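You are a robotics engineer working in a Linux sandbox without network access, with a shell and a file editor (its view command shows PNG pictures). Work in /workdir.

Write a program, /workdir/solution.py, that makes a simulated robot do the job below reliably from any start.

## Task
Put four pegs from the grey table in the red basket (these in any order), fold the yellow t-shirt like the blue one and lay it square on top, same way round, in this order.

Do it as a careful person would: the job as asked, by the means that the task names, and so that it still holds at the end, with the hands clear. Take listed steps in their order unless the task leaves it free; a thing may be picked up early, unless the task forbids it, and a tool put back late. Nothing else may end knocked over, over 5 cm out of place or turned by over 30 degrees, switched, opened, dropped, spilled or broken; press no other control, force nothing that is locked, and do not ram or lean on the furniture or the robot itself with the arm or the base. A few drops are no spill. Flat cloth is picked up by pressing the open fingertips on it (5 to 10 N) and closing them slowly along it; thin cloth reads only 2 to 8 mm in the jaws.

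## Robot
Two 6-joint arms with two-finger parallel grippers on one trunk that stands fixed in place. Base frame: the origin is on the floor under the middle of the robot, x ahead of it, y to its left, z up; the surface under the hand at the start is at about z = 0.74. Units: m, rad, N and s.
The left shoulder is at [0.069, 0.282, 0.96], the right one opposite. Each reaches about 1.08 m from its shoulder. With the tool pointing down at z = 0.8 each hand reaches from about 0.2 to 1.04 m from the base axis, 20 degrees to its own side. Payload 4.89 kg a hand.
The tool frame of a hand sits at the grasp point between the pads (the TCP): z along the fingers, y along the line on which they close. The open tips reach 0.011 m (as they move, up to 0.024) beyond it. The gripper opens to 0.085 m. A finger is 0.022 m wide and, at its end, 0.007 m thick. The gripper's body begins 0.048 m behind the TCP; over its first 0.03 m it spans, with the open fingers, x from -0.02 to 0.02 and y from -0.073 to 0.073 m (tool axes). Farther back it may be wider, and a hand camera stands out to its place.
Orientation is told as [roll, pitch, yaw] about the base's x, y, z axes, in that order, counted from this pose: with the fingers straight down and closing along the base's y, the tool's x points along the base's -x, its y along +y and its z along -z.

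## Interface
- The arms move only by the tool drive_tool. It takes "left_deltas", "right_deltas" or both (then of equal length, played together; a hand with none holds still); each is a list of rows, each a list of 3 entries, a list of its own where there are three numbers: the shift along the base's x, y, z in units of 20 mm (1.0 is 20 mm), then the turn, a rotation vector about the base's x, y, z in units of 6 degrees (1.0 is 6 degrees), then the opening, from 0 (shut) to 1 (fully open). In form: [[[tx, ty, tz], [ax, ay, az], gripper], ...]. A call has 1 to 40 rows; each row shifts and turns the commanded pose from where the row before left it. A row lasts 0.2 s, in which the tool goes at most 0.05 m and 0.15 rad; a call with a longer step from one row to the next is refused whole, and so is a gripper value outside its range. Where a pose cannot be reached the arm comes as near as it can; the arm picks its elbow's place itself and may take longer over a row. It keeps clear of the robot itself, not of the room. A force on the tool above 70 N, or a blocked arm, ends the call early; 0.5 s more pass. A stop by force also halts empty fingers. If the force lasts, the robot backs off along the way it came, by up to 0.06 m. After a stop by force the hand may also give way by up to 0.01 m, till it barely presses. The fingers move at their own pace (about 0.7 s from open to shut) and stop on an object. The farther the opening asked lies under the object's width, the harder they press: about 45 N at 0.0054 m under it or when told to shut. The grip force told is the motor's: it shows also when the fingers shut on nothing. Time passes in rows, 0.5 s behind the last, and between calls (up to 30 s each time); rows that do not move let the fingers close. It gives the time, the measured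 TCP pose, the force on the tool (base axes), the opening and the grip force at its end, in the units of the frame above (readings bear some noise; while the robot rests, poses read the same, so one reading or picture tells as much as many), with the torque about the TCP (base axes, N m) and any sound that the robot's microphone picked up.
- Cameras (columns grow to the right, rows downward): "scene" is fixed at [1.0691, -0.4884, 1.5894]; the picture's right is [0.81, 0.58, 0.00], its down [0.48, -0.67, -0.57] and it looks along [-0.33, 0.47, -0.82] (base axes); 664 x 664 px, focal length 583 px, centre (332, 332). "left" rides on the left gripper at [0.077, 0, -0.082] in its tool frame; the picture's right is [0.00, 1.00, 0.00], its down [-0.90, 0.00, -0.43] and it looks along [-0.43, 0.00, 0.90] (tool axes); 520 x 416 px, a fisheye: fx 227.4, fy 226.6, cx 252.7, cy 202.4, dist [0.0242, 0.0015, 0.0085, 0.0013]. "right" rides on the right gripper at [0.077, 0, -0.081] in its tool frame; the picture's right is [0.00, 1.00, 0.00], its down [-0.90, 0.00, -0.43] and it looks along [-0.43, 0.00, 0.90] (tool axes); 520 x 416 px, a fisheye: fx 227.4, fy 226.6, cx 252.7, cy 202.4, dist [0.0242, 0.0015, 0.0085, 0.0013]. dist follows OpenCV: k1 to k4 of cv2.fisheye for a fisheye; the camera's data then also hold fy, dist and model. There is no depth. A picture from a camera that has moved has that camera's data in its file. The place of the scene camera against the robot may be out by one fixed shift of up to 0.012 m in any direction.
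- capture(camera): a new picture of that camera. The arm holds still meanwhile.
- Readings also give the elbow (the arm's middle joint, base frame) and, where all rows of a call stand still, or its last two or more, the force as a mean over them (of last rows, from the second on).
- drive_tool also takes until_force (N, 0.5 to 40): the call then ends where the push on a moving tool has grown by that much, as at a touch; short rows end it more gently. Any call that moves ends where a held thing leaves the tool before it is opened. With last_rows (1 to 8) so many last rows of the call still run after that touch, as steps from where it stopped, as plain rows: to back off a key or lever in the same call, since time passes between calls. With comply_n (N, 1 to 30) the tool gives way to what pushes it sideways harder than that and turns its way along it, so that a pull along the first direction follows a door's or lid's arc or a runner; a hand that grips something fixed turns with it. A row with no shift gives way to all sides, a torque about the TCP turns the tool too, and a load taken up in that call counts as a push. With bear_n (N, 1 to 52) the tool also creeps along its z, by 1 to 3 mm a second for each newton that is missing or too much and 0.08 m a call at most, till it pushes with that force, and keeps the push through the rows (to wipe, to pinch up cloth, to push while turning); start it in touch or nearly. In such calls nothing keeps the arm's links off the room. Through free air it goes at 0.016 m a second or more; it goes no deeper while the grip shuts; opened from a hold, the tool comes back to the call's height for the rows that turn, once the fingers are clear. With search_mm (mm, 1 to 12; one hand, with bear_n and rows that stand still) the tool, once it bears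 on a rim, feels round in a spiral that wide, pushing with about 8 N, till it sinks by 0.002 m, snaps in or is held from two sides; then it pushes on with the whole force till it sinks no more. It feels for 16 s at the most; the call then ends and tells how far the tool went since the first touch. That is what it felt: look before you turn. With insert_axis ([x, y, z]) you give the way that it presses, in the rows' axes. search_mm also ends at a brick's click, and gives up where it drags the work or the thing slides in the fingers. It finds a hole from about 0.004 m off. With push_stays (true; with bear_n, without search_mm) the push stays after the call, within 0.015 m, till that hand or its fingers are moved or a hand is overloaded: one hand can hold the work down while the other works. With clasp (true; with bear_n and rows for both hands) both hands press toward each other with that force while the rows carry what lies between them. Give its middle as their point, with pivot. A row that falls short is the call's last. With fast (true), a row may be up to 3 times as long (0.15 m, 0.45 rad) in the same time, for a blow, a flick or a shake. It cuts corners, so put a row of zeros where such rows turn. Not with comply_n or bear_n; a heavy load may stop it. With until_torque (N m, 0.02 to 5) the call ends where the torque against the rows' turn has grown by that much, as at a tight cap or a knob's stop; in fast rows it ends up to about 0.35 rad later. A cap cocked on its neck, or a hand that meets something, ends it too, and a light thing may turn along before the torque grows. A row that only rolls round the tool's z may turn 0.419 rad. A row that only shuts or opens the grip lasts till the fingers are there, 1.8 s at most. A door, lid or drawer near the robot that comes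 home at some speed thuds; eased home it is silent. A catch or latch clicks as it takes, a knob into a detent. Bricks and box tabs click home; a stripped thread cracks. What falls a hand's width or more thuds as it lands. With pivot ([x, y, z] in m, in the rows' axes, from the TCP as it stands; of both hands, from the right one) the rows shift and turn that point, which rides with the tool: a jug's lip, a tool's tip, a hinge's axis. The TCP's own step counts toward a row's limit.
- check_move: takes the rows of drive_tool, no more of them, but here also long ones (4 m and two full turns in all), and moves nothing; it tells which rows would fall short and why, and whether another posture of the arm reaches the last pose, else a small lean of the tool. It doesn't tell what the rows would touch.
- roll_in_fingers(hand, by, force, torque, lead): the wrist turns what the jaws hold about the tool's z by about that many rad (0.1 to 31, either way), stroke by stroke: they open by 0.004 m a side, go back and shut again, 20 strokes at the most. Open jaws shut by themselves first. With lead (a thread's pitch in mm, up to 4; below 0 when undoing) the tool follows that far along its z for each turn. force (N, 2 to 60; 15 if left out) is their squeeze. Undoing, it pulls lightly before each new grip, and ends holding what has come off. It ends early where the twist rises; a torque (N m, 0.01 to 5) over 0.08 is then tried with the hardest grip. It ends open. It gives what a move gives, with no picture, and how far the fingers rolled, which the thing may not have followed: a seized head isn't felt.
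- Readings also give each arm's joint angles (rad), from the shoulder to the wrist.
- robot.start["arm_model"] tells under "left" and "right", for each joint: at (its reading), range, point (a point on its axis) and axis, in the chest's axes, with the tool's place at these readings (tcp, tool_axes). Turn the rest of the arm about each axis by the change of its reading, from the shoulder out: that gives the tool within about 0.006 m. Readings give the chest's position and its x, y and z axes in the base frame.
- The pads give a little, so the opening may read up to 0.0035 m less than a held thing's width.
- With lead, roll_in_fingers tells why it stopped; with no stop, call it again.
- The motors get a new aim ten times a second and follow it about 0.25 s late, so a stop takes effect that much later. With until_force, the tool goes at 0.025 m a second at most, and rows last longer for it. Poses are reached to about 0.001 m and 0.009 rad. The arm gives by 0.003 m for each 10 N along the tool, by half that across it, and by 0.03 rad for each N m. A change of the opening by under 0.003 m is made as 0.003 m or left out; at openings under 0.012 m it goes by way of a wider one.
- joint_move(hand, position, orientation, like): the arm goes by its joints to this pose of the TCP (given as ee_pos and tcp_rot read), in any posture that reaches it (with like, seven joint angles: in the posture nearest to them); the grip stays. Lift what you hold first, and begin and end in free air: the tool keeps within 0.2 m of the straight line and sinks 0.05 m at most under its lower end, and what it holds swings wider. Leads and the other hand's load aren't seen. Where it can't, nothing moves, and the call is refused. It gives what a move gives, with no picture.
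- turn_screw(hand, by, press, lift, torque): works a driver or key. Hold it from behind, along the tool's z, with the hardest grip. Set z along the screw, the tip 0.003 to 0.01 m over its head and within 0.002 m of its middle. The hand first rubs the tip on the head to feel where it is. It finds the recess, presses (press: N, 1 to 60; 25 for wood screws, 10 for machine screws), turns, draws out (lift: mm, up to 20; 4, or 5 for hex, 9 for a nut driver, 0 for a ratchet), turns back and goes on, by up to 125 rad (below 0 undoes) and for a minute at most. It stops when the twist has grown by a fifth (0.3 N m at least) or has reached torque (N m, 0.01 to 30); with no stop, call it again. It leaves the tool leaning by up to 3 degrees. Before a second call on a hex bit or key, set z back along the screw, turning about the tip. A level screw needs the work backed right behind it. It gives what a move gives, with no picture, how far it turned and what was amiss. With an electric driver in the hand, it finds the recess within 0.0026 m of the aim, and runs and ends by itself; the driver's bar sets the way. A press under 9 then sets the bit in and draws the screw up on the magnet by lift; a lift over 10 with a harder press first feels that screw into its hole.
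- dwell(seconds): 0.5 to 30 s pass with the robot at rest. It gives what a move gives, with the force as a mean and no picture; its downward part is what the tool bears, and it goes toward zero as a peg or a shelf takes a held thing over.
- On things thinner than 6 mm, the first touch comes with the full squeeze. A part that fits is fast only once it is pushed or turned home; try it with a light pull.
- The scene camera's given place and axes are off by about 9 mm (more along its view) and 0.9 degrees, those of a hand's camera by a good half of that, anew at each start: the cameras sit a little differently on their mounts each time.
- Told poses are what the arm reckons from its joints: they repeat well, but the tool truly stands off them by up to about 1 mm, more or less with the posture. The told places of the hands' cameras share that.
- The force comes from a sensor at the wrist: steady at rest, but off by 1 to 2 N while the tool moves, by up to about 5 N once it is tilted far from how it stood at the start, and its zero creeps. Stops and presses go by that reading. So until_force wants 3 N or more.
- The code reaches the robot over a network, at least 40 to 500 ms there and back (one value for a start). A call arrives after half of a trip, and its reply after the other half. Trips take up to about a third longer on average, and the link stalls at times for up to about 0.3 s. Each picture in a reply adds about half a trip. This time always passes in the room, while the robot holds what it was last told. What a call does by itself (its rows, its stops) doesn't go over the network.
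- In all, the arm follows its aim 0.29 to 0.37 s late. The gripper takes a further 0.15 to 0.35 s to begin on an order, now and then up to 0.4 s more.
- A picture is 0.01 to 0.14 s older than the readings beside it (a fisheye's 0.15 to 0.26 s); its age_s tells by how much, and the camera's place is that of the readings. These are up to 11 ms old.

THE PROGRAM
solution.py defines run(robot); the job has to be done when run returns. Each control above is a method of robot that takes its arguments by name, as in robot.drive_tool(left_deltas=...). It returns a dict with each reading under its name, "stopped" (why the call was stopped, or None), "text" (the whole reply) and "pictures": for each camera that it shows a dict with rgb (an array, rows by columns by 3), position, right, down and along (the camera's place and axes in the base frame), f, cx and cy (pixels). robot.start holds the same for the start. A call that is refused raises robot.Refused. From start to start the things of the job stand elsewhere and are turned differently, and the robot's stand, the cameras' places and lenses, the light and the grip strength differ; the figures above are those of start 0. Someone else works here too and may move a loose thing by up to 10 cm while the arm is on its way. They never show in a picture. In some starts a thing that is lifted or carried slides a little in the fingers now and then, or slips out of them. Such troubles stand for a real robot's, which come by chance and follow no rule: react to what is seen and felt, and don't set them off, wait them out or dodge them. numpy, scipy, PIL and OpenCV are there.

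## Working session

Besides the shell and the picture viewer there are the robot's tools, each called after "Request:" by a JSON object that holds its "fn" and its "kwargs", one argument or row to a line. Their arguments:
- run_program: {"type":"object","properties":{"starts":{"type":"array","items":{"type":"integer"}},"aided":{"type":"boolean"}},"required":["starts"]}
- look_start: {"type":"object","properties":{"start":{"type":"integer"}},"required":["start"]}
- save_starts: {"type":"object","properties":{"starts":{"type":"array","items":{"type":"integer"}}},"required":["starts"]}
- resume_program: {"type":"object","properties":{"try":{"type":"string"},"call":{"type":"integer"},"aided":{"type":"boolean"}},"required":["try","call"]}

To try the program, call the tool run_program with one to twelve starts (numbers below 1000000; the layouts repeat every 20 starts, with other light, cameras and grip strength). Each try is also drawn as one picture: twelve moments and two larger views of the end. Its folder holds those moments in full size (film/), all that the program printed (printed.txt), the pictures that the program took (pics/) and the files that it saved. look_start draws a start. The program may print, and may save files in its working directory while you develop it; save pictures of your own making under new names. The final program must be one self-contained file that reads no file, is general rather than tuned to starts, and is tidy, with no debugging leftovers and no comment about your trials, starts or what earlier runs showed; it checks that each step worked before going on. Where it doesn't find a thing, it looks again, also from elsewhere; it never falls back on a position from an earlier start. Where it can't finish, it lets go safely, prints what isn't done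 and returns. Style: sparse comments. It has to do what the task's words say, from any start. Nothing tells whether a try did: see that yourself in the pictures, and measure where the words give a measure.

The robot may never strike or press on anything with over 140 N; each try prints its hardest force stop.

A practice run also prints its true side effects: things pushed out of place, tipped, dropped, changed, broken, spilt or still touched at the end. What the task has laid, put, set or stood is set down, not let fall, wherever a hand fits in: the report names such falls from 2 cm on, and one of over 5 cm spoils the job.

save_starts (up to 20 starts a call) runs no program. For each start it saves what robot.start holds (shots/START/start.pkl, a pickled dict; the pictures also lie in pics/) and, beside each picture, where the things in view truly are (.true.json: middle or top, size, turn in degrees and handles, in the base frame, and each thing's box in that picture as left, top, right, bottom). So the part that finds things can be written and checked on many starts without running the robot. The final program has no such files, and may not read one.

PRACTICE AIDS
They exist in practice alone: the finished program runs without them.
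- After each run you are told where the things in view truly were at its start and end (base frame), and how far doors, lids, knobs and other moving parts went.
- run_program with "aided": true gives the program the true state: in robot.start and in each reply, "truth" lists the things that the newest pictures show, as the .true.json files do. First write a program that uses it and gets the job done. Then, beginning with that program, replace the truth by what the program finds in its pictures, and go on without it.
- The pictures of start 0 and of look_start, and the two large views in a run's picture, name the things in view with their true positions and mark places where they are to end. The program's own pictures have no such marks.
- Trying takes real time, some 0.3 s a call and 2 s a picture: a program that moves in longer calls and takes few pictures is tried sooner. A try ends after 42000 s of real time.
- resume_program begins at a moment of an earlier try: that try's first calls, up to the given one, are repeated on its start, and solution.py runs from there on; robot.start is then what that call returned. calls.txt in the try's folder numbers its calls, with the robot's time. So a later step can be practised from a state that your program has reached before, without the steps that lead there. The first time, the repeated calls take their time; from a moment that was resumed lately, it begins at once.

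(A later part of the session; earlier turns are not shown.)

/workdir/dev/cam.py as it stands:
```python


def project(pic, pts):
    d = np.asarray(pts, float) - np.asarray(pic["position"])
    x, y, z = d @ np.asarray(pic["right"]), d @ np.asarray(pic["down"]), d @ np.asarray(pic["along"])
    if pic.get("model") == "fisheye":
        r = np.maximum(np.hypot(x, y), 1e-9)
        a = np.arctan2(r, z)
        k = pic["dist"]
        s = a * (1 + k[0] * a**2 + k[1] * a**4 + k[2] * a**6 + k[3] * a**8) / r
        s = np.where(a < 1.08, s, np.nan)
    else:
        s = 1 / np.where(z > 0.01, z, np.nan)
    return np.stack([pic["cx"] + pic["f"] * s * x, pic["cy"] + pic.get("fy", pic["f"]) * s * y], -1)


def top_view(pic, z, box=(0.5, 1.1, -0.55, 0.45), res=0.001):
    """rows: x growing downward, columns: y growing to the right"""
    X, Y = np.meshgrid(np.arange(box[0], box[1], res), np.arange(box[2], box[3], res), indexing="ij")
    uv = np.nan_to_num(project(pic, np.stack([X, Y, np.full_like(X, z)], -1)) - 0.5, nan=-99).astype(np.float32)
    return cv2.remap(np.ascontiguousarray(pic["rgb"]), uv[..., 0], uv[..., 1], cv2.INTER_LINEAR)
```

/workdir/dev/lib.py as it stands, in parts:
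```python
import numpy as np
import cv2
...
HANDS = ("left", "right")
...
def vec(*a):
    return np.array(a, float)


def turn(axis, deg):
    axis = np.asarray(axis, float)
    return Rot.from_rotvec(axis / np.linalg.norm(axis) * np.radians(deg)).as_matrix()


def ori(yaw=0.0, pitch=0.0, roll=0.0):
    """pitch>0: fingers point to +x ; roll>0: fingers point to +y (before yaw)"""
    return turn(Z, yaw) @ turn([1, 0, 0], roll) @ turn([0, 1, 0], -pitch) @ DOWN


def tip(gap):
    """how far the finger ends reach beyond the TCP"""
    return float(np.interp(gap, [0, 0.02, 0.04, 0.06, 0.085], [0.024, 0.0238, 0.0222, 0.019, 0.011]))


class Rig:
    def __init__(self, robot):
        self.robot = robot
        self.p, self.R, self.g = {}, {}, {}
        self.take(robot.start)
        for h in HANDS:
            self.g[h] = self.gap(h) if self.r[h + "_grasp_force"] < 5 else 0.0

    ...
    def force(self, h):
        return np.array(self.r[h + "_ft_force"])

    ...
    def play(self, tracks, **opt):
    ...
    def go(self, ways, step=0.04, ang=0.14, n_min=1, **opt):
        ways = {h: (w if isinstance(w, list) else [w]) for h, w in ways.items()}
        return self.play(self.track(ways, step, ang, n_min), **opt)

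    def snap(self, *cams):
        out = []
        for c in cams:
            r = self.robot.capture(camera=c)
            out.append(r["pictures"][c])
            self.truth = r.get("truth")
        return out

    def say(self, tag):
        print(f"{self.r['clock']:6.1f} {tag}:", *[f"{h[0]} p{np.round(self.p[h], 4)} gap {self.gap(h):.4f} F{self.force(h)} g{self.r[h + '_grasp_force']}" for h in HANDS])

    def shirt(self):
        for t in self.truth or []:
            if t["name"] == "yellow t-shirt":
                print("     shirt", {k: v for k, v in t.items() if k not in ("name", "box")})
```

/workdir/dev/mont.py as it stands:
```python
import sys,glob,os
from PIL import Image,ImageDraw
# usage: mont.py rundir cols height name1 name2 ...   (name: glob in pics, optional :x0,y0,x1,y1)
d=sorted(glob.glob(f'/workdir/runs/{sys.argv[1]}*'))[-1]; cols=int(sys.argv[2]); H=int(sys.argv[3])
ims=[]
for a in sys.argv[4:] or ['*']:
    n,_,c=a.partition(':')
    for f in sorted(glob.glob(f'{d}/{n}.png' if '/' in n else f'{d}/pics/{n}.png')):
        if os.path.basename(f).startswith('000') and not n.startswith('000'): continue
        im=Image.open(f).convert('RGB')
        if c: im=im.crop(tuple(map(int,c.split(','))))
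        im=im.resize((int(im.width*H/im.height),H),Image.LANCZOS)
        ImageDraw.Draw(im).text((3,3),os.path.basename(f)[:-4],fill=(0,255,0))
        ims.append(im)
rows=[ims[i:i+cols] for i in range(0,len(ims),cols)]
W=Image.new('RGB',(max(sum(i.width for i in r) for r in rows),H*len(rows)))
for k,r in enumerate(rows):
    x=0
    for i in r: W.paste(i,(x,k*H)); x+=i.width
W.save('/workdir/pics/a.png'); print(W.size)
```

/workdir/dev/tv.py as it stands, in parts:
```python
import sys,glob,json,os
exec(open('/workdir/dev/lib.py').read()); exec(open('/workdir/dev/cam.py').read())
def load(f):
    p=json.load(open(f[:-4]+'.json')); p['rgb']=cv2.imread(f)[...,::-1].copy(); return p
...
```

View /workdir/pics/a.png

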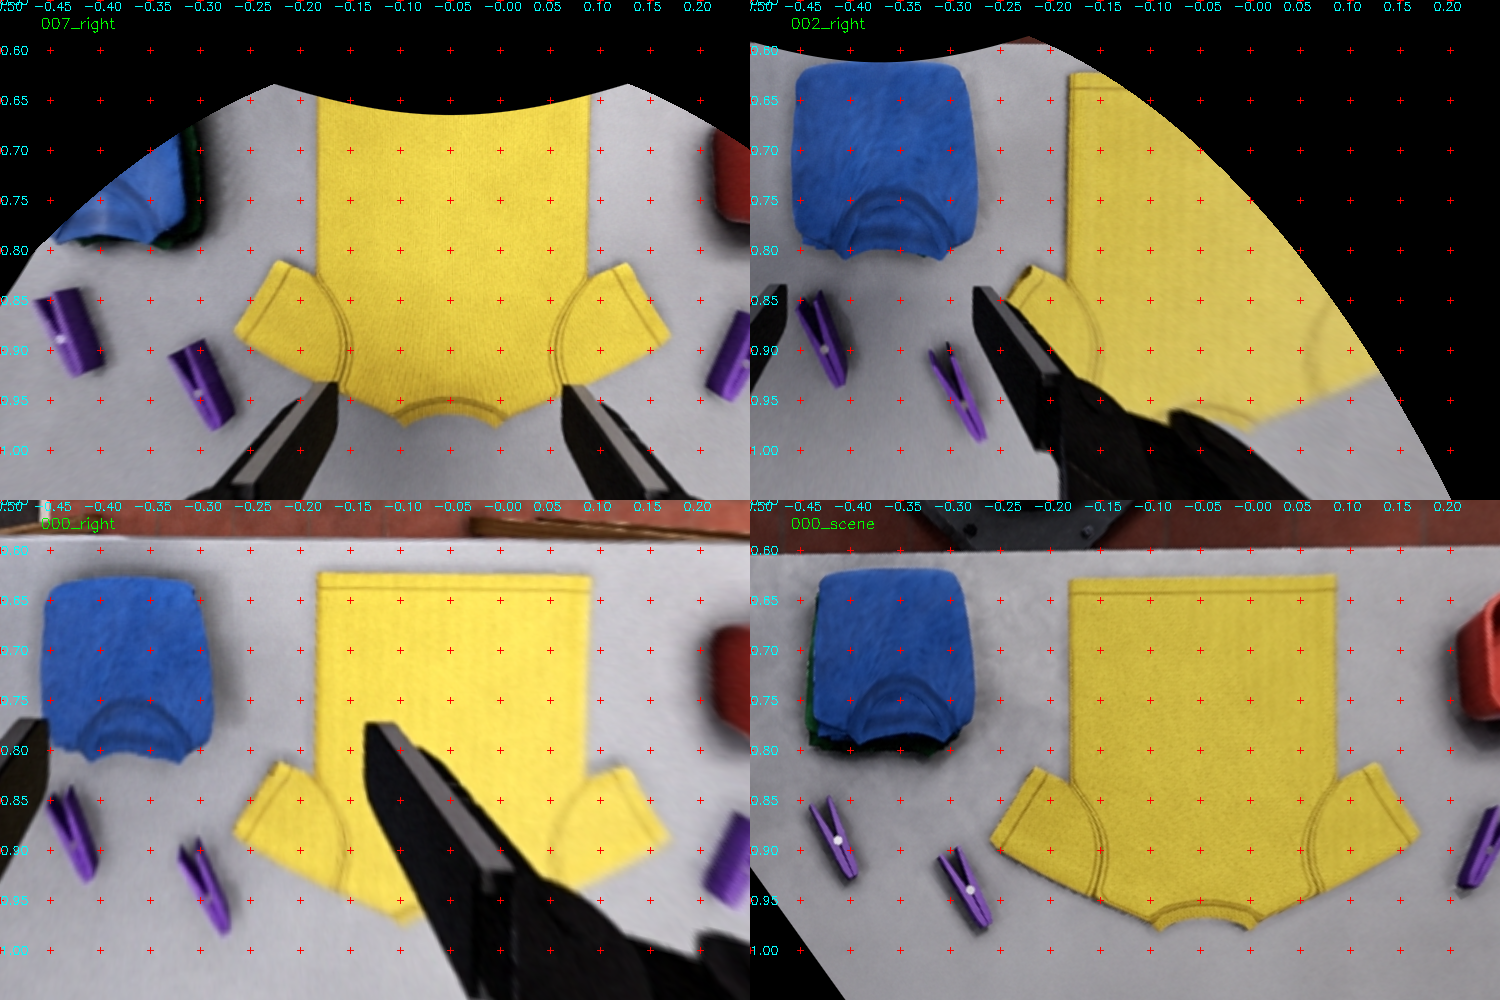

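```bash
cd /workdir; cat > dev/mock.py <<'E'
import sys, pickle, numpy as np
from scipy.spatial.transform import Rotation as Rot
DOWN=np.diag([-1.,1,-1]); Z=np.array([0,0,1.])
def links(h,p,R):
    s=1 if h=='left' else -1
    b=np.array([0.06,0.42*s,0.96]); z=R[:,2]; P5=p-0.242*z
    v=(P5-b)[:2]; rho=np.sqrt(v@v-0.134**2); a=np.arctan2(v[1],v[0])+s*np.arctan2(0.134,rho)
    u=np.array([np.cos(a),np.sin(a),0]); n=np.cross(Z,u)
    z5=np.cross(z,n); z5/=np.linalg.norm(z5)
    P4i=P5-0.1*z5; P4=P4i+s*0.127*n
    r=(P4-b)@u; dz=P4[2]-0.96; D=np.hypot(r,dz)
    al=np.arctan2(dz,r)+np.arccos(np.clip((0.425**2+D*D-0.392**2)/(2*0.425*D),-1,1))
    E=b+0.425*(np.cos(al)*u+np.sin(al)*Z)
    x,y=R[:,0],R[:,1]
    caps={'upper':(b-s*.138*n,E-s*.138*n,.055),'elbow':(E-s*.138*n,E,.06),'fore':(E,P4,.042),'w1':(P4+s*.01*n,P4i-s*.02*n,.042),'w2':(P4i-.02*z5,P5,.042),'w3':(P5-.02*z,p-.11*z,.042),
      'fing':(p-.09*z,p+.01*z,.014),'link':(p-.07*z+.035*y,p-.07*z-.035*y,.02),'cam':(p-.085*z+.077*x,p-.11*z+.04*x,.02),'box':(p-.11*z-.045*x,p-.13*z-.045*x,.025)}
    return D,caps
def segd(a,b,c,d):
    t=np.linspace(0,1,12)[:,None]; P=a+t*(b-a); e=d-c
    s=np.clip((P-c)@e/(e@e),0,1)[:,None]; return np.linalg.norm(P-c-s*e,axis=1).min()
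def clear(A,B): return min((segd(a[0],a[1],b[0],b[1])-a[2]-b[2],i,j) for i,a in A.items() for j,b in B.items())
class Mock:
    class Refused(Exception): pass
    def __init__(s,n):
        s.start=pickle.load(open(f'/workdir/shots/{n}/start.pkl','rb')); s.r=dict(s.start)
        import json; s.truth=json.load(open(f'/workdir/shots/{n}/pics/000_scene.true.json'))['things']; s.start['truth']=s.truth
        s.p={h:np.array(s.r[h+'_ee_pos']) for h in('left','right')}; s.R={h:DOWN.copy() for h in s.p}; s.n=0
    def drive_tool(s,left_deltas=None,right_deltas=None,**k):
        rows={'left':left_deltas,'right':right_deltas}; n=len(left_deltas or right_deltas); assert 1<=n<=40
        mx={h:0 for h in rows}; cl=(9,); low=(9,)
        r=dict(s.r)
        for i in range(n):
            C={}
            for h in rows:
                if rows[h]:
                    t,w,g=rows[h][i]; t=np.array(t)*.02; w=np.radians(np.array(w)*6)
                    assert np.linalg.norm(t)<=.05 and np.linalg.norm(w)<=.15,(t,w)
                    s.p[h]=s.p[h]+t; s.R[h]=Rot.from_rotvec(w).as_matrix()@s.R[h]; r[h+'_finger_gap']=max(g*.085,.004)
                D,C[h]=links(h,s.p[h],s.R[h]); mx[h]=max(mx[h],D)
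                for nm in('cam','link','box','w1','w2','w3'):
                    c=C[h][nm]; q=min(c[:2],key=lambda q:q[2])
                    if q[0]>0.56: low=min(low,(q[2]-c[2]-.74,h,nm))
            cl=min(cl,clear(C['left'],C['right']))
        for h in rows:
            r[h+'_ee_pos']=list(s.p[h]); r[h+'_tcp_rot']=list(Rot.from_matrix(s.R[h]@DOWN).as_euler('xyz')); r[h+'_ft_force']=[0,0,6. if s.p[h][2]<0.772 else 0]
        r['clock']=round(r['clock']+n*.2+.7,1); r['stopped']=None; s.r=r; s.n+=1
        flag='!!' if max(mx.values())>.812 or cl[0]<.015 or low[0]<.005 else '  '
        if flag=='!!' or '-v' in sys.argv: print(f"{flag} call {s.n} t={r['clock']} n={n} reach L{mx['left']:.3f} R{mx['right']:.3f} clear {cl[0]:.3f} {cl[1:]} low {low[0]:.3f} {low[1:]}")
        return r
    def capture(s,camera): s.n+=1; return {'pictures':{camera:s.start['pictures'][camera]},'truth':s.truth}
    def check_move(s,**k): return {'text':'ok'}
    def dwell(s,seconds): return s.r
if __name__=='__main__':
    ns={}; exec(open('/workdir/solution.py').read(),ns); m=Mock(int(sys.argv[1])); ns['run'](m); print('clock',m.r['clock'])
E
python3 - <<'E'
s=open('/workdir/dev/lib.py').read()
s=s.replace("import numpy as np","import time\nimport numpy as np")
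s=s.replace("[0.024, 0.0238, 0.0222, 0.019, 0.011]","[0.024, 0.0242, 0.0225, 0.019, 0.011]")
s=s.replace("        self.robot = robot\n","        self.robot = robot\n        self.t0 = time.time()\n        self.truth = robot.start.get('truth')\n")
s=s.replace("""{self.r['clock']:6.1f} {tag}""","""{self.r['clock']:6.1f} [{time.time()-self.t0:.0f}s] {tag}""")
s=s.replace('''{k: v for k, v in t.items() if k not in ("name", "box")}''','''{k: v for k, v in t.items() if k not in ("name", "box", "corners")}''')
open('/workdir/dev/lib.py','w').write(s)
E
cat > dev/cl.py <<'E'

T = 0.74


def flat(deg):
    return vec(np.cos(np.radians(deg)), np.sin(np.radians(deg)), 0)


def lean(R, toward, deg):
    """tilts the tool so that the fingers point toward a level direction"""
    return turn(np.cross(toward, Z), deg) @ R if deg else R


def low(R, gap):
    """height of the TCP over the lowest finger corner"""
    return tip(gap) * -R[2, 2] + 0.011 * abs(R[2, 0]) + (gap / 2 + 0.007) * abs(R[2, 1])


def at_tip(q, R, gap):
    """TCP for the finger ends' middle over q, their lowest corner at q's height"""
    p = q - tip(gap) * R[:, 2]
    p[2] = q[2] + low(R, gap)
    return p


def pinch(g, spec, w=0.032, press=7.0, z0=T + 0.001):
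    """spec: hand -> (place of the outer finger, outward direction, orientation)"""
    start = {h: at_tip(vec(*(e - n * w / 2)[:2], z0), R, w) for h, (e, n, R) in spec.items()}
    g.go({h: (start[h] + 0.012 * Z, spec[h][2], w) for h in spec})
    g.say("over")
    f0 = {h: g.force(h)[2] for h in spec}
    aim = {h: start[h] - 0.001 * Z for h in spec}
    g.go({h: (aim[h],) for h in spec}, step=0.005)
    for _ in range(4):
        f = {h: g.force(h)[2] - f0[h] for h in spec}
        g.say("pressing")
        if all(abs(v - press) < 2.5 for v in f.values()):
            break
        for h in spec:
            aim[h][2] -= np.clip((press - f[h]) * 0.0003, -0.004, 0.004)
        g.go({h: (aim[h],) for h in spec})
    tr = {}
    gaps = list(np.linspace(w, 0, int(w / 0.004) + 1)[1:]) + [0, 0]
    for h, (e, n, R) in spec.items():
        tr[h] = [(aim[h] - n * (w - max(k, 0.004)) / 2 + Z * (low(R, max(k, 0.004)) - low(R, w) + 0.001 * (1 - k / w)), R, k) for k in gaps]
    g.play(tr)
    g.say("pinched")
    return {h: g.p[h] + tip(0) * g.R[h][:, 2] for h in spec}


def arc(g, tips, ends, rots, n=12, rise=0.9):
    tr = {}
    for h in tips:
        a, b, R0 = tips[h], ends[h], g.R[h]
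        w = Rot.from_matrix(rots[h] @ R0.T).as_rotvec()
        rho = np.linalg.norm((b - a)[:2]) / 2
        tr[h] = []
        for t in np.arange(1, n + 1) / n:
            R = Rot.from_rotvec(w * t).as_matrix() @ R0
            s = (1 - np.cos(np.pi * t)) / 2
            q = a + s * (b - a) + Z * rise * rho * np.sin(np.pi * t)
            tr[h].append((q - tip(0) * R[:, 2], R, 0.0))
    g.play(tr)


def release(g, hands, onward, w=0.022):
    g.go({h: (None, None, w) for h in hands}, n_min=1)
    g.go({h: [(g.p[h] + onward * 0.02 + Z * 0.008,), (g.p[h] + onward * 0.03 + Z * 0.07,)] for h in hands}, step=0.02)
E
cat > dev/e2.py <<'E'


def park(g):
    g.go({"left": ([0.72, 0.2, 0.97], ori(), None), "right": ([0.72, -0.3, 0.97], ori(), None)})


def side(g, s, m, roll, yc, half=0.079, w=0.032):
    far, near = ("left", "right") if s > 0 else ("right", "left")
    n = vec(0, s, 0)
    n2 = flat(s * 105)
    spec = {near: (vec(0.645, yc + s * (0.136 + m), 0), n, lean(ori(), -n, 5)),
            far: (vec(0.868, yc + s * 0.205, 0) + n2 * m, n2, lean(ori(s * 15, 10), -n2, 5))}
    g.go({h: (vec(e[0], e[1], 0.84) - k * w / 2, R, w) for h, (e, k, R) in spec.items()})
    tips = pinch(g, spec, w)
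    g.snap("left", "right")
    yf = yc + s * half
    ends = {h: vec(q[0], 2 * yf - q[1] + s * 0.007, T + 0.016) for h, q in tips.items()}
    arc(g, tips, ends, {near: lean(ori(), n, roll), far: ori(-s * 15, 15)}, n=12)
    g.say("folded")
    g.snap("left", "right", "scene")
    release(g, HANDS, -n)
    park(g)
    g.say("parked")
    g.snap("left", "right", "scene")
    g.shirt()


def run(robot):
    g = Rig(robot)
    v = 0 if abs(g.p["left"][0] - 0.6166) < 0.002 else 1
    m, roll = [(0.003, 45), (-0.006, 20)][v]
    side(g, 1, m, roll, -0.05)
    t = [t for t in g.truth if t["name"] == "yellow t-shirt"][0]
    yc = t["own_corners"][0][1] + 0.135
    side(g, -1, m, roll, yc)
E
cat dev/lib.py dev/cam.py dev/cl.py dev/e2.py > solution.py; python3 dev/mock.py 4 -v | grep -v ' l p'
```

```text
!! call 1 t=3.1 n=12 reach L0.709 R0.679 clear 0.015 ('w1', 'w3') low 0.146 ('left', 'link')
!! call 2 t=4.2 n=2 reach L0.703 R0.675 clear 0.010 ('w1', 'w3') low 0.085 ('right', 'link')
!! call 3 t=5.5 n=3 reach L0.698 R0.671 clear 0.010 ('w1', 'w3') low 0.072 ('right', 'link')
!! call 4 t=8.2 n=10 reach L0.706 R0.669 clear 0.010 ('w1', 'w3') low 0.072 ('right', 'link')
   call 7 t=11.3 n=12 reach L0.776 R0.648 clear 0.023 ('w1', 'w3') low 0.038 ('right', 'link')
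   call 11 t=12.2 n=1 reach L0.775 R0.520 clear 0.056 ('cam', 'box') low 0.038 ('right', 'link')
   call 12 t=14.1 n=6 reach L0.797 R0.515 clear 0.056 ('cam', 'box') low 0.042 ('right', 'link')
   call 13 t=16.6 n=9 reach L0.774 R0.612 clear 0.076 ('cam', 'box') low 0.128 ('right', 'link')
     shirt {'centre': [0.814, -0.05, 0.742], 'top_z': 0.748, 'own_corners': [[0.631, -0.185, 0.742], [0.632, 0.084, 0.745], [0.901, 0.159, 0.743], [0.901, -0.259, 0.743]], 'lies_open': 1.0, 'neck': [0.974, -0.05, 0.742]}
!! call 17 t=19.5 n=11 reach L0.748 R0.681 clear 0.006 ('w3', 'w2') low 0.146 ('right', 'link')
!! call 18 t=20.6 n=2 reach L0.745 R0.675 clear 0.002 ('w3', 'w2') low 0.085 ('left', 'link')
!! call 19 t=21.9 n=3 reach L0.742 R0.670 clear 0.002 ('w3', 'w2') low 0.072 ('left', 'link')
!! call 20 t=24.6 n=10 reach L0.739 R0.677 clear 0.003 ('w3', 'w2') low 0.072 ('left', 'link')
   call 23 t=27.7 n=12 reach L0.716 R0.728 clear 0.016 ('w3', 'w1') low 0.038 ('left', 'link')
   call 27 t=28.6 n=1 reach L0.569 R0.726 clear 0.056 ('box', 'cam') low 0.038 ('left', 'link')
   call 28 t=30.5 n=6 reach L0.563 R0.746 clear 0.056 ('box', 'cam') low 0.042 ('left', 'link')
   call 29 t=33.0 n=9 reach L0.635 R0.725 clear 0.076 ('box', 'cam') low 0.128 ('left', 'link')
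     shirt {'centre': [0.814, -0.05, 0.742], 'top_z': 0.748, 'own_corners': [[0.631, -0.185, 0.742], [0.632, 0.084, 0.745], [0.901, 0.159, 0.743], [0.901, -0.259, 0.743]], 'lies_open': 1.0, 'neck': [0.974, -0.05, 0.742]}
clock 33.0
```

```bash
cd /workdir; sed -i 's/n, lean(ori(), -n, 5))/n, lean(ori(0, 5), -n, 5))/; s/lean(ori(s \* 15, 10)/lean(ori(s * 15, 0)/' dev/e2.py; cat dev/lib.py dev/cam.py dev/cl.py dev/e2.py > solution.py; python3 dev/mock.py 4 | grep -v ' l p';python3 dev/mock.py 15 | grep -v ' l p'
```

```text
     shirt {'centre': [0.814, -0.05, 0.742], 'top_z': 0.748, 'own_corners': [[0.631, -0.185, 0.742], [0.632, 0.084, 0.745], [0.901, 0.159, 0.743], [0.901, -0.259, 0.743]], 'lies_open': 1.0, 'neck': [0.974, -0.05, 0.742]}
     shirt {'centre': [0.814, -0.05, 0.742], 'top_z': 0.748, 'own_corners': [[0.631, -0.185, 0.742], [0.632, 0.084, 0.745], [0.901, 0.159, 0.743], [0.901, -0.259, 0.743]], 'lies_open': 1.0, 'neck': [0.974, -0.05, 0.742]}
clock 33.0
!! call 7 t=11.3 n=12 reach L0.778 R0.632 clear -0.000 ('w1', 'w3') low 0.072 ('right', 'link')
!! call 11 t=12.2 n=1 reach L0.773 R0.567 clear -0.000 ('w1', 'w3') low 0.072 ('right', 'link')
!! call 12 t=14.1 n=6 reach L0.794 R0.562 clear 0.000 ('w1', 'w3') low 0.076 ('right', 'link')
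     shirt {'centre': [0.814, -0.05, 0.742], 'top_z': 0.748, 'own_corners': [[0.631, -0.185, 0.742], [0.632, 0.084, 0.745], [0.901, 0.159, 0.743], [0.901, -0.259, 0.743]], 'lies_open': 1.0, 'neck': [0.974, -0.05, 0.742]}
!! call 23 t=27.5 n=12 reach L0.701 R0.732 clear -0.007 ('w3', 'w1') low 0.072 ('left', 'link')
!! call 27 t=28.4 n=1 reach L0.624 R0.725 clear -0.007 ('w3', 'w1') low 0.072 ('left', 'link')
!! call 28 t=30.3 n=6 reach L0.618 R0.744 clear -0.006 ('w3', 'w1') low 0.076 ('left', 'link')
     shirt {'centre': [0.814, -0.05, 0.742], 'top_z': 0.748, 'own_corners': [[0.631, -0.185, 0.742], [0.632, 0.084, 0.745], [0.901, 0.159, 0.743], [0.901, -0.259, 0.743]], 'lies_open': 1.0, 'neck': [0.974, -0.05, 0.742]}
clock 32.8
```

Request:
{"fn": "run_program", "kwargs": {
  "starts": [4,15],
  "aided": true
}}

```text
start 4: the program ran to its end; ended at 48 s after 34 calls; force stops 0; side effects: none; picture: runs/004_start4/film.png
truly, at the start (base frame, m): peg middle [0.968, -0.423, 0.748], turned -29.0 degrees; basket top [0.725, 0.27, 0.744], turned -86.0 degrees; peg middle [0.93, 0.316, 0.748], turned -3.0 degrees; peg middle [0.876, 0.206, 0.748], turned -10.0 degrees; peg middle [0.98, -0.346, 0.748], turned 6.0 degrees; yellow t-shirt middle [0.814, -0.05, 0.742], its own corners (two of the hem, then the upper outer ends) [[0.631, -0.185, 0.742], [0.632, 0.084, 0.745], [0.901, 0.159, 0.743], [0.901, -0.259, 0.743]], the middle of its top edge [0.974, -0.05, 0.742], 100% lying open; folded blue t-shirt middle [0.718, -0.367, 0.77], turned -89.0 degrees; folded green t-shirt middle [0.727, -0.375, 0.75], turned -91.0 degrees; red basket middle [0.725, 0.27, 0.765], turned -86.0 degrees; peg jaw middle [0.982, -0.334, 0.748], turned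 to -0.0 degrees (shut 0.0, open 17.0); peg jaw middle [0.881, 0.216, 0.748], turned to -0.0 degrees (shut 0.0, open 17.0); peg jaw middle [0.977, -0.414, 0.748], turned to -0.0 degrees (shut 0.0, open 17.0); peg jaw middle [0.934, 0.327, 0.748], turned to -0.0 degrees (shut 0.0, open 17.0)
truly, at the end (base frame, m): peg middle [0.968, -0.423, 0.748], turned -29.0 degrees; basket top [0.725, 0.27, 0.744], turned -86.0 degrees; peg middle [0.93, 0.316, 0.748], turned -3.0 degrees; peg middle [0.876, 0.206, 0.748], turned -10.0 degrees; peg middle [0.98, -0.346, 0.748], turned 6.0 degrees; yellow t-shirt middle [0.808, -0.049, 0.747], its own corners (two of the hem, then the upper outer ends) [[0.63, -0.07, 0.756], [0.633, -0.016, 0.758], [0.889, -0.102, 0.747], [0.895, -0.013, 0.762]], the middle of its top edge [0.967, -0.048, 0.742], 53% lying open; folded blue t-shirt middle [0.718, -0.367, 0.77], turned -89.0 degrees; red basket middle [0.725, 0.27, 0.765], turned -86.0 degrees; folded green t-shirt middle [0.727, -0.375, 0.75], turned -91.0 degrees; peg jaw middle [0.881, 0.216, 0.748], turned to -0.0 degrees (shut 0.0, open 17.0); peg jaw middle [0.934, 0.327, 0.748], turned to -0.0 degrees (shut 0.0, open 17.0); peg jaw middle [0.982, -0.334, 0.748], turned to -0.0 degrees (shut 0.0, open 17.0); peg jaw middle [0.977, -0.414, 0.748], turned to -0.0 degrees (shut 0.0, open 17.0)
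truly, parts that move: peg jaw turns from 0 (shut) to 17 (open) degrees: -0 at the start, -0 to -0 on the way, -0 at the end; peg jaw turns from 0 (shut) to 17 (open) degrees: -0 at the start, -0 to -0 on the way, -0 at the end; peg jaw turns from 0 (shut) to 17 (open) degrees: -0 at the start, -0 to -0 on the way, -0 at the end; peg jaw turns from 0 (shut) to 17 (open) degrees: -0 at the start, -0 to -0 on the way, -0 at the end
   4.5 [11s] over: l p[0.8707 0.1441 0.7779] gap 0.0320 F[-0.2 -0.2  0.3] g0.2 r p[0.6433 0.0753 0.7789] gap 0.0320 F[ 0.1 -0.2  0.5] g0.0
   5.9 [27s] pressing: l p[0.8708 0.1443 0.7659] gap 0.0320 F[-0.4 -0.4  2.2] g0.1 r p[0.6433 0.0754 0.7664] gap 0.0320 F[ 0.9 -0.2  0.2] g0.0
   6.9 [48s] pressing: l p[0.8708 0.1442 0.7659] gap 0.0320 F[-1.1 -0.6  5.9] g0.3 r p[0.6432 0.0745 0.7657] gap 0.0325 F[-0.2  0.3  5.2] g0.6
  14.6 [292s] pinched: l p[0.8756 0.1326 0.7661] gap 0.0027 F[-1.1  2.7  9. ] g10.3 r p[0.6428 0.0615 0.7663] gap 0.0040 F[1.7 2.1 7.3] g13.4
  18.3 [378s] folded: l p[ 0.8689 -0.0647  0.7745] gap 0.0027 F[-1.  -1.1  0.2] g10.3 r p[ 0.6448 -0.0123  0.7691] gap 0.0035 F[-0.4  0.1 -1.9] g12.7
  25.3 [469s] parked: l p[0.7192 0.2    0.9703] gap 0.0215 F[-0.6 -0.4 -0.1] g0.0 r p[ 0.7203 -0.3001  0.9701] gap 0.0215 F[ 0.8  0.1 -1.2] g0.0
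     shirt {'centre': [0.809, -0.072, 0.744], 'top_z': 0.763, 'own_corners': [[0.63, -0.18, 0.742], [0.632, -0.024, 0.76], [0.892, -0.097, 0.752], [0.9, -0.252, 0.743]], 'lies_open': 0.77, 'neck': [0.969, -0.041, 0.742]}
  30.3 [489s] over: l p[ 0.6428 -0.1696  0.7788] gap 0.0307 F[-0.5 -0.4  0.6] g0.0 r p[ 0.8709 -0.2389  0.7786] gap 0.0312 F[-0.1 -0.3 -0.9] g0.1
  31.8 [508s] pressing: l p[ 0.6431 -0.1707  0.7666] gap 0.0312 F[-0.8 -0.1  2.5] g0.1 r p[ 0.8705 -0.2401  0.7652] gap 0.0312 F[-0.5 -0.6 -0.8] g0.0
  32.8 [529s] pressing: l p[ 0.6431 -0.1705  0.7665] gap 0.0312 F[-1.5 -1.1  6. ] g1.2 r p[ 0.8714 -0.2395  0.7649] gap 0.0315 F[-1.4 -1.6  4.3] g0.8
  35.7 [587s] pinched: l p[ 0.6435 -0.1564  0.7672] gap 0.0040 F[-0.4 -2.9  9.4] g12.8 r p[ 0.8749 -0.2262  0.7656] gap 0.0025 F[-0.6 -2.2  7.1] g21.0
  39.5 [667s] folded: l p[ 0.6449 -0.0824  0.7686] gap 0.0040 F[ 2.  -0.2 -2.2] g12.9 r p[ 0.8689 -0.0322  0.7752] gap 0.0025 F[ 1.1 -0.5 -0.3] g21.0
  46.6 [753s] parked: l p[0.7203 0.2001 0.9707] gap 0.0220 F[-0.1  0.1 -0.5] g0.0 r p[ 0.7206 -0.2998  0.9701] gap 0.0225 F[ 0.2  0.7 -0.2] g0.0
     shirt {'centre': [0.808, -0.049, 0.747], 'top_z': 0.765, 'own_corners': [[0.63, -0.07, 0.756], [0.633, -0.016, 0.758], [0.889, -0.102, 0.747], [0.895, -0.013, 0.762]], 'lies_open': 0.53, 'neck': [0.967, -0.048, 0.742]}

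start 15: the program ran to its end; ended at 57 s after 34 calls; force stops 0; side effects: none; picture: runs/004_start15/film.png
truly, at the start (base frame, m): peg middle [0.9, -0.393, 0.748], turned 15.0 degrees; basket top [0.725, 0.27, 0.744], turned -86.0 degrees; peg middle [0.934, 0.27, 0.748], turned 17.0 degrees; peg middle [0.9, -0.332, 0.748], turned 32.0 degrees; peg middle [0.892, 0.214, 0.748], turned -4.0 degrees; yellow t-shirt middle [0.814, -0.05, 0.742], its own corners (two of the hem, then the upper outer ends) [[0.631, -0.185, 0.742], [0.632, 0.084, 0.745], [0.901, 0.159, 0.743], [0.901, -0.259, 0.743]], the middle of its top edge [0.974, -0.05, 0.742], 100% lying open; folded blue t-shirt middle [0.717, -0.366, 0.77], turned -89.0 degrees; folded green t-shirt middle [0.725, -0.375, 0.75], turned -92.0 degrees; red basket middle [0.725, 0.27, 0.765], turned -86.0 degrees; peg jaw middle [0.9, -0.381, 0.748], turned to -0.0 degrees (shut 0.0, open 17.0); peg jaw middle [0.896, -0.321, 0.748], turned to -0.0 degrees (shut 0.0, open 17.0); peg jaw middle [0.896, 0.225, 0.748], turned to -0.0 degrees (shut 0.0, open 17.0); peg jaw middle [0.934, 0.282, 0.748], turned to -0.0 degrees (shut 0.0, open 17.0)
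truly, at the end (base frame, m): peg middle [0.9, -0.393, 0.748], turned 15.0 degrees; basket top [0.725, 0.27, 0.744], turned -86.0 degrees; peg middle [0.934, 0.27, 0.748], turned 17.0 degrees; peg middle [0.9, -0.332, 0.748], turned 32.0 degrees; peg middle [0.892, 0.214, 0.748], turned -4.0 degrees; yellow t-shirt middle [0.81, -0.052, 0.747], its own corners (two of the hem, then the upper outer ends) [[0.635, -0.083, 0.756], [0.634, 0.0, 0.766], [0.885, -0.101, 0.754], [0.889, -0.003, 0.76]], the middle of its top edge [0.971, -0.051, 0.742], 54% lying open; folded blue t-shirt middle [0.717, -0.366, 0.77], turned -89.0 degrees; red basket middle [0.725, 0.27, 0.765], turned -86.0 degrees; folded green t-shirt middle [0.725, -0.375, 0.75], turned -92.0 degrees; peg jaw middle [0.896, -0.321, 0.748], turned to -0.0 degrees (shut 0.0, open 17.0); peg jaw middle [0.896, 0.225, 0.748], turned to -0.0 degrees (shut 0.0, open 17.0); peg jaw middle [0.9, -0.381, 0.748], turned to -0.0 degrees (shut 0.0, open 17.0); peg jaw middle [0.934, 0.282, 0.748], turned to -0.0 degrees (shut 0.0, open 17.0)
truly, parts that move: peg jaw turns from 0 (shut) to 17 (open) degrees: -0 at the start, -0 to -0 on the way, -0 at the end; peg jaw turns from 0 (shut) to 17 (open) degrees: -0 at the start, -0 to -0 on the way, -0 at the end; peg jaw turns from 0 (shut) to 17 (open) degrees: -0 at the start, -0 to -0 on the way, -0 at the end; peg jaw turns from 0 (shut) to 17 (open) degrees: -0 at the start, -0 to -0 on the way, -0 at the end
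   4.5 [12s] over: l p[0.8732 0.1365 0.7787] gap 0.0321 F[-0.1 -0.3  0.2] g0.0 r p[0.643  0.0657 0.7789] gap 0.0321 F[ 0.2  0.4 -0.3] g0.0
   6.0 [29s] pressing: l p[0.8732 0.1358 0.7669] gap 0.0321 F[-0.3 -0.1  3.7] g0.5 r p[0.6433 0.0663 0.7672] gap 0.0321 F[ 0.3 -0.6  2.6] g0.1
   7.1 [56s] pressing: l p[0.8734 0.1357 0.7665] gap 0.0321 F[-2.2  0.4  8.6] g1.3 r p[0.6432 0.0664 0.7669] gap 0.0321 F[0.9 0.2 5.6] g0.1
  14.8 [288s] pinched: l p[0.8776 0.1229 0.7662] gap 0.0036 F[-1.2  2.8 11. ] g10.0 r p[0.6423 0.0533 0.7667] gap 0.0036 F[0.5 2.9 8.2] g22.1
  18.9 [409s] folded: l p[ 0.8718 -0.0557  0.7734] gap 0.0033 F[-0.8  0.5  1.7] g8.6 r p[0.6446 0.0038 0.774 ] gap 0.0036 F[ 0.7 -0.1  2. ] g21.7
  26.5 [551s] parked: l p[0.7203 0.2002 0.9709] gap 0.0225 F[-0.5 -0.3 -0.1] g0.1 r p[ 0.7194 -0.2996  0.97  ] gap 0.0216 F[-0.1  0.2  0.1] g0.1
     shirt {'centre': [0.812, -0.074, 0.744], 'top_z': 0.766, 'own_corners': [[0.633, -0.185, 0.742], [0.635, 0.004, 0.766], [0.887, -0.097, 0.756], [0.903, -0.257, 0.742]], 'lies_open': 0.8, 'neck': [0.973, -0.047, 0.742]}
  32.5 [570s] over: l p[ 0.6429 -0.1664  0.7787] gap 0.0312 F[-0.2 -0.2  0.1] g0.1 r p[ 0.8735 -0.2358  0.7782] gap 0.0327 F[0.1 0.  0.4] g0.0
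  34.0 [585s] pressing: l p[ 0.6434 -0.1656  0.7669] gap 0.0312 F[-0.4 -0.3  1.7] g0.1 r p[ 0.8731 -0.2362  0.7671] gap 0.0327 F[-0.1  0.3  3.5] g0.0
  36.0 [628s] pressing: l p[ 0.6431 -0.166   0.7666] gap 0.0315 F[ 0.6 -0.4  5.7] g0.5 r p[ 0.8734 -0.2359  0.7668] gap 0.0315 F[-0.8 -1.6  7.9] g1.3
  43.8 [799s] pinched: l p[ 0.6431 -0.1532  0.7662] gap 0.0048 F[-1.  -2.4  7.6] g5.5 r p[ 0.8778 -0.2241  0.7663] gap 0.0036 F[-1.2 -2.9 13.2] g18.4
   ! 47.6 {'right hand out of reach, approached as far as the arm can': 'row 11 (row 11: the arm would meet the other arm; short by 0.014 m and 0.035 rad)'}
  47.6 [910s] folded: l p[ 0.645  -0.1059  0.7791] gap 0.0045 F[ 0.2 -0.4  0. ] g5.4 r p[ 0.8721 -0.0517  0.8068] gap 0.0036 F[0.4 0.4 0.6] g17.8
  55.3 [1003s] parked: l p[0.7197 0.1998 0.97  ] gap 0.0225 F[-0.5 -0.5 -0.1] g0.0 r p[ 0.72   -0.3001  0.9697] gap 0.0216 F[ 0.7  0.2 -0.2] g0.0
     shirt {'centre': [0.81, -0.052, 0.747], 'top_z': 0.766, 'own_corners': [[0.635, -0.083, 0.756], [0.634, 0.0, 0.766], [0.885, -0.101, 0.754], [0.889, -0.003, 0.76]], 'lies_open': 0.54, 'neck': [0.971, -0.051, 0.742]}
```

```bash
cd /workdir; ls -ld --time-style=full-iso runs/004*/{solution.py,printed.txt,film} | cut -c30-; ls runs/004_start4/pics/*.png | xargs -n1 basename | tr '\n' ' '; python3 dev/mont.py 004_start4 4 400 '*'
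```

```text
 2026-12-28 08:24:50.504100038 +0000 runs/004_start15/film
 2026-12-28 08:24:35.472099404 +0000 runs/004_start15/printed.txt
 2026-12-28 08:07:44.673395692 +0000 runs/004_start15/solution.py
 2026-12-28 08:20:37.016089346 +0000 runs/004_start4/film
 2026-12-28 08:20:22.972088754 +0000 runs/004_start4/printed.txt
 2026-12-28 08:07:42.704056687 +0000 runs/004_start4/solution.py
000_left.png 000_right.png 000_scene.png 008_left.png 009_right.png 011_left.png 012_right.png 013_scene.png 018_left.png 019_right.png 020_scene.png 027_left.png 028_right.png 031_left.png 032_right.png 033_scene.png 038_left.png 039_right.png 040_scene.png (2000, 1600)
```

View /workdir/pics/a.png

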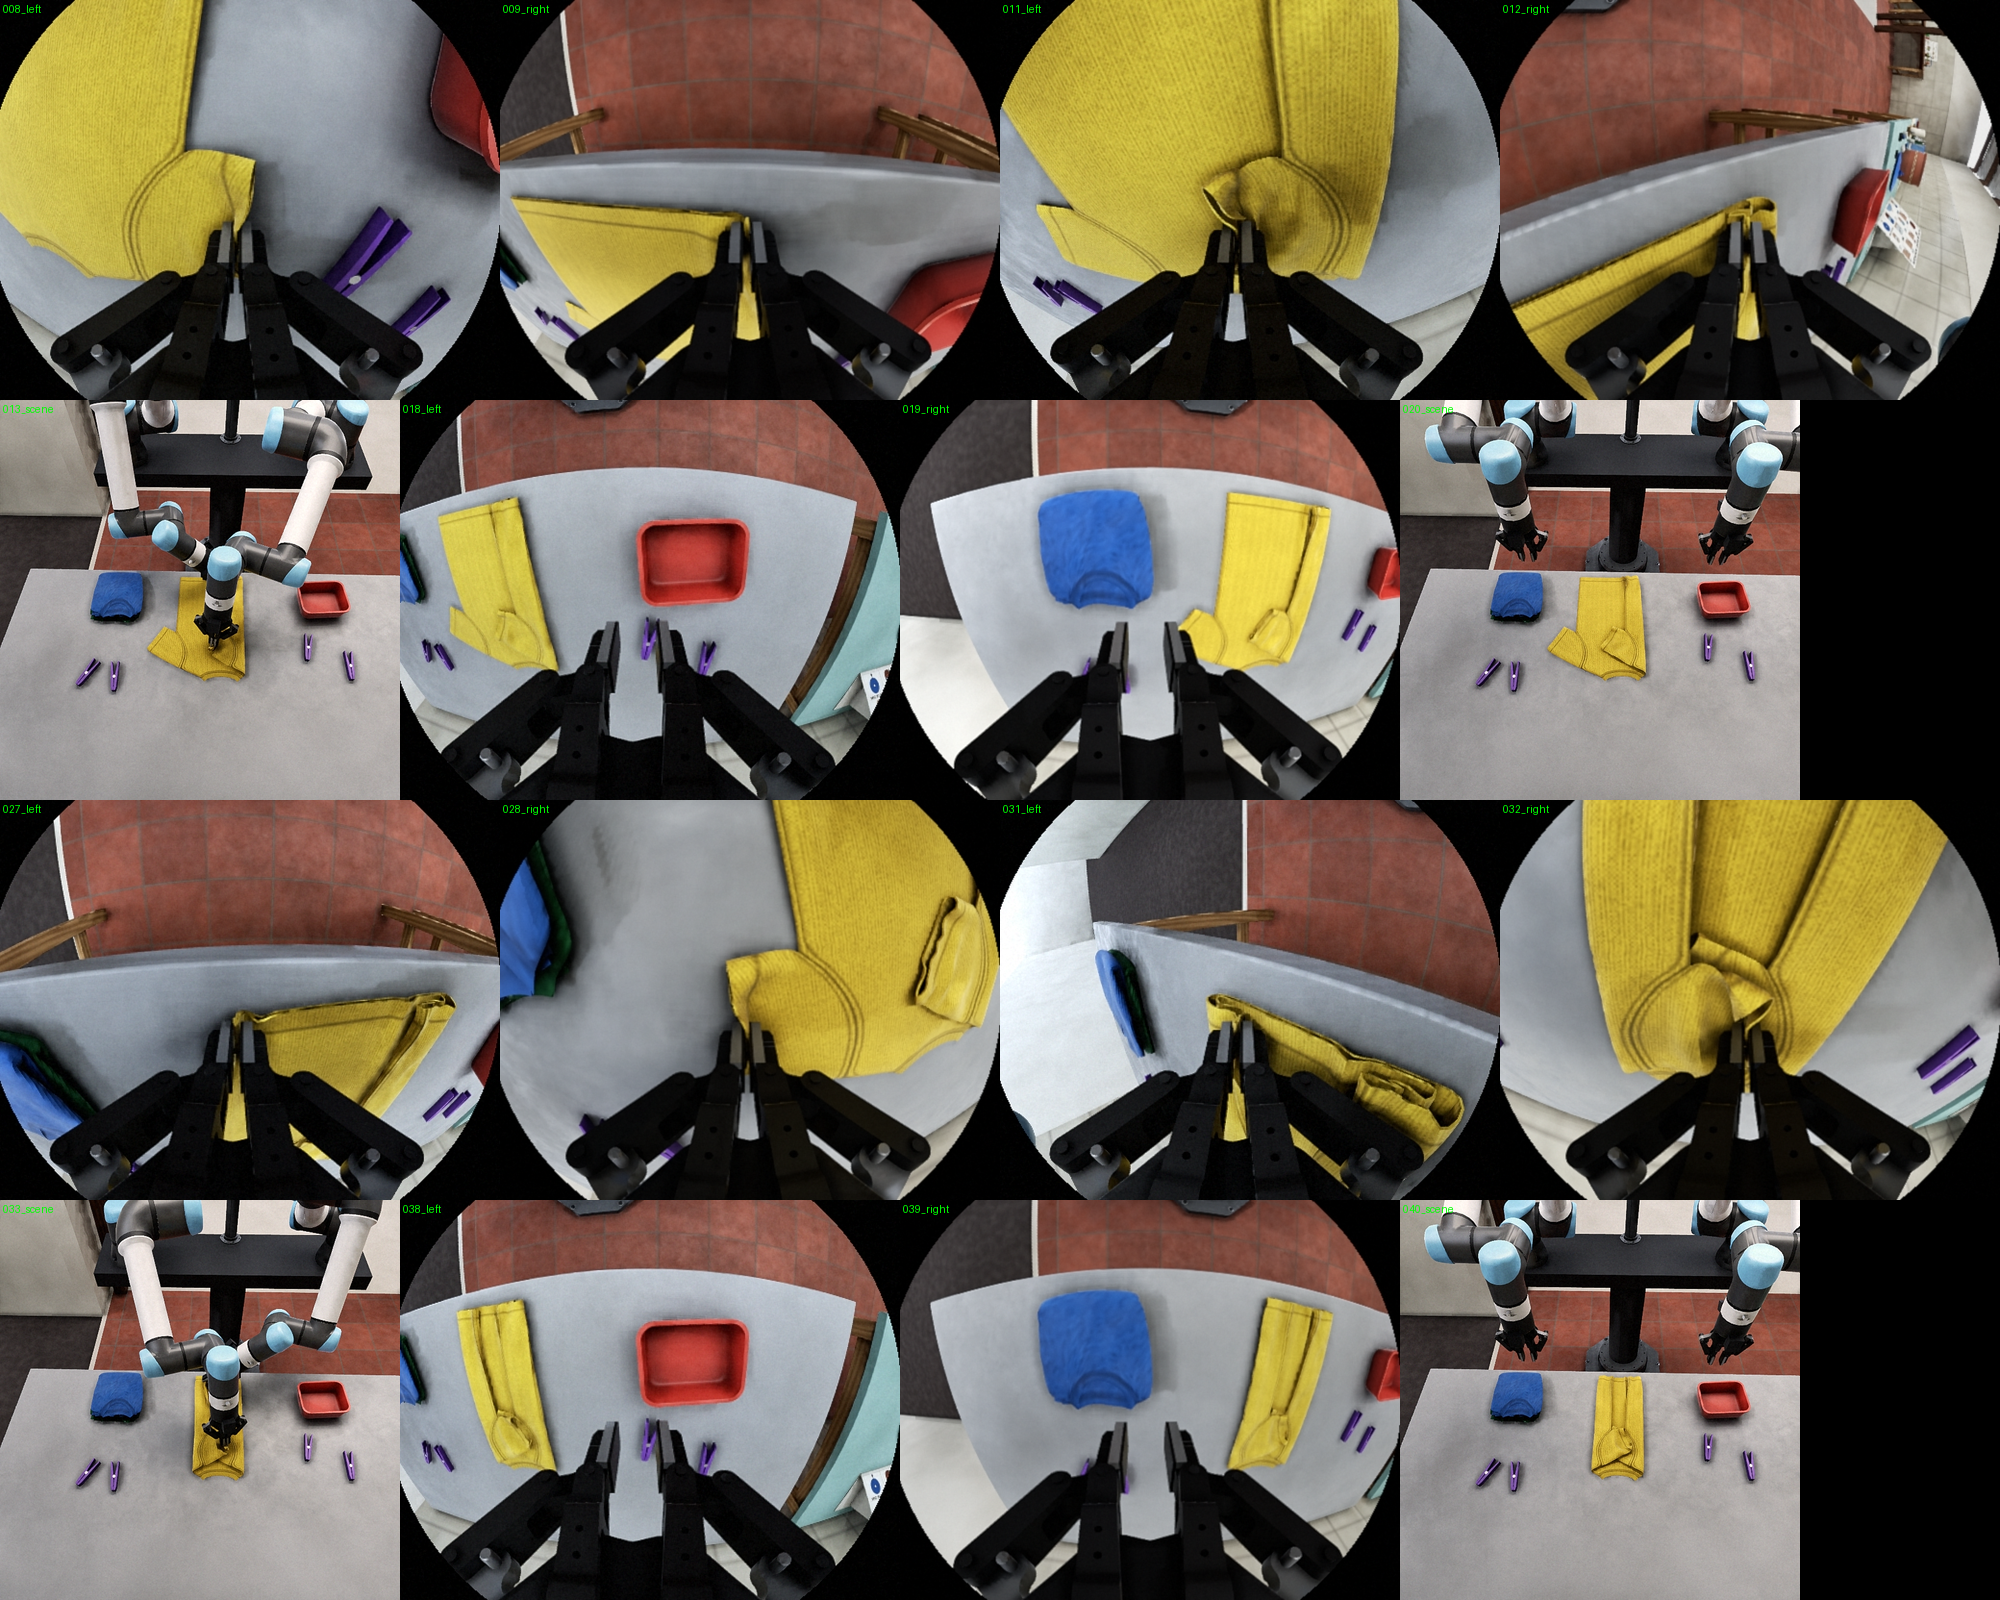

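```bash
cd /workdir; python3 dev/tv.py 004_start4 0.75 0.58,1.02,-0.2,0.1 0.0007 3 038_left 039_right 040_scene; cp pics/a.png pics/b.png; python3 dev/tv.py 004_start15 0.75 0.58,1.02,-0.2,0.1 0.0007 1 040_scene;  python3 -c "
import cv2,numpy as np
cv2.imwrite('pics/a.png',np.hstack([cv2.imread('pics/b.png'),cv2.imread('pics/a.png')]))"; cat runs/004_start4/calls.txt | tr '\n' ';'
```

```text
1 3.2 s drive_tool;2 4.5 s drive_tool;3 5.9 s drive_tool;4 6.9 s drive_tool;5 14.6 s drive_tool;6 14.7 s capture;7 15.0 s capture;8 18.3 s drive_tool;9 18.5 s capture;10 18.8 s capture;11 19.0 s capture;12 20.6 s drive_tool;13 22.6 s drive_tool;14 25.3 s drive_tool;15 25.4 s capture;16 25.7 s capture;17 26.0 s capture;18 29.1 s drive_tool;19 30.3 s drive_tool;20 31.8 s drive_tool;21 32.8 s drive_tool;22 35.7 s drive_tool;23 35.9 s capture;24 36.1 s capture;25 39.5 s drive_tool;26 39.7 s capture;27 40.0 s capture;28 40.2 s capture;29 41.7 s drive_tool;30 43.8 s drive_tool;31 46.6 s drive_tool;32 46.8 s capture;33 47.1 s capture;34 47.4 s capture;
```

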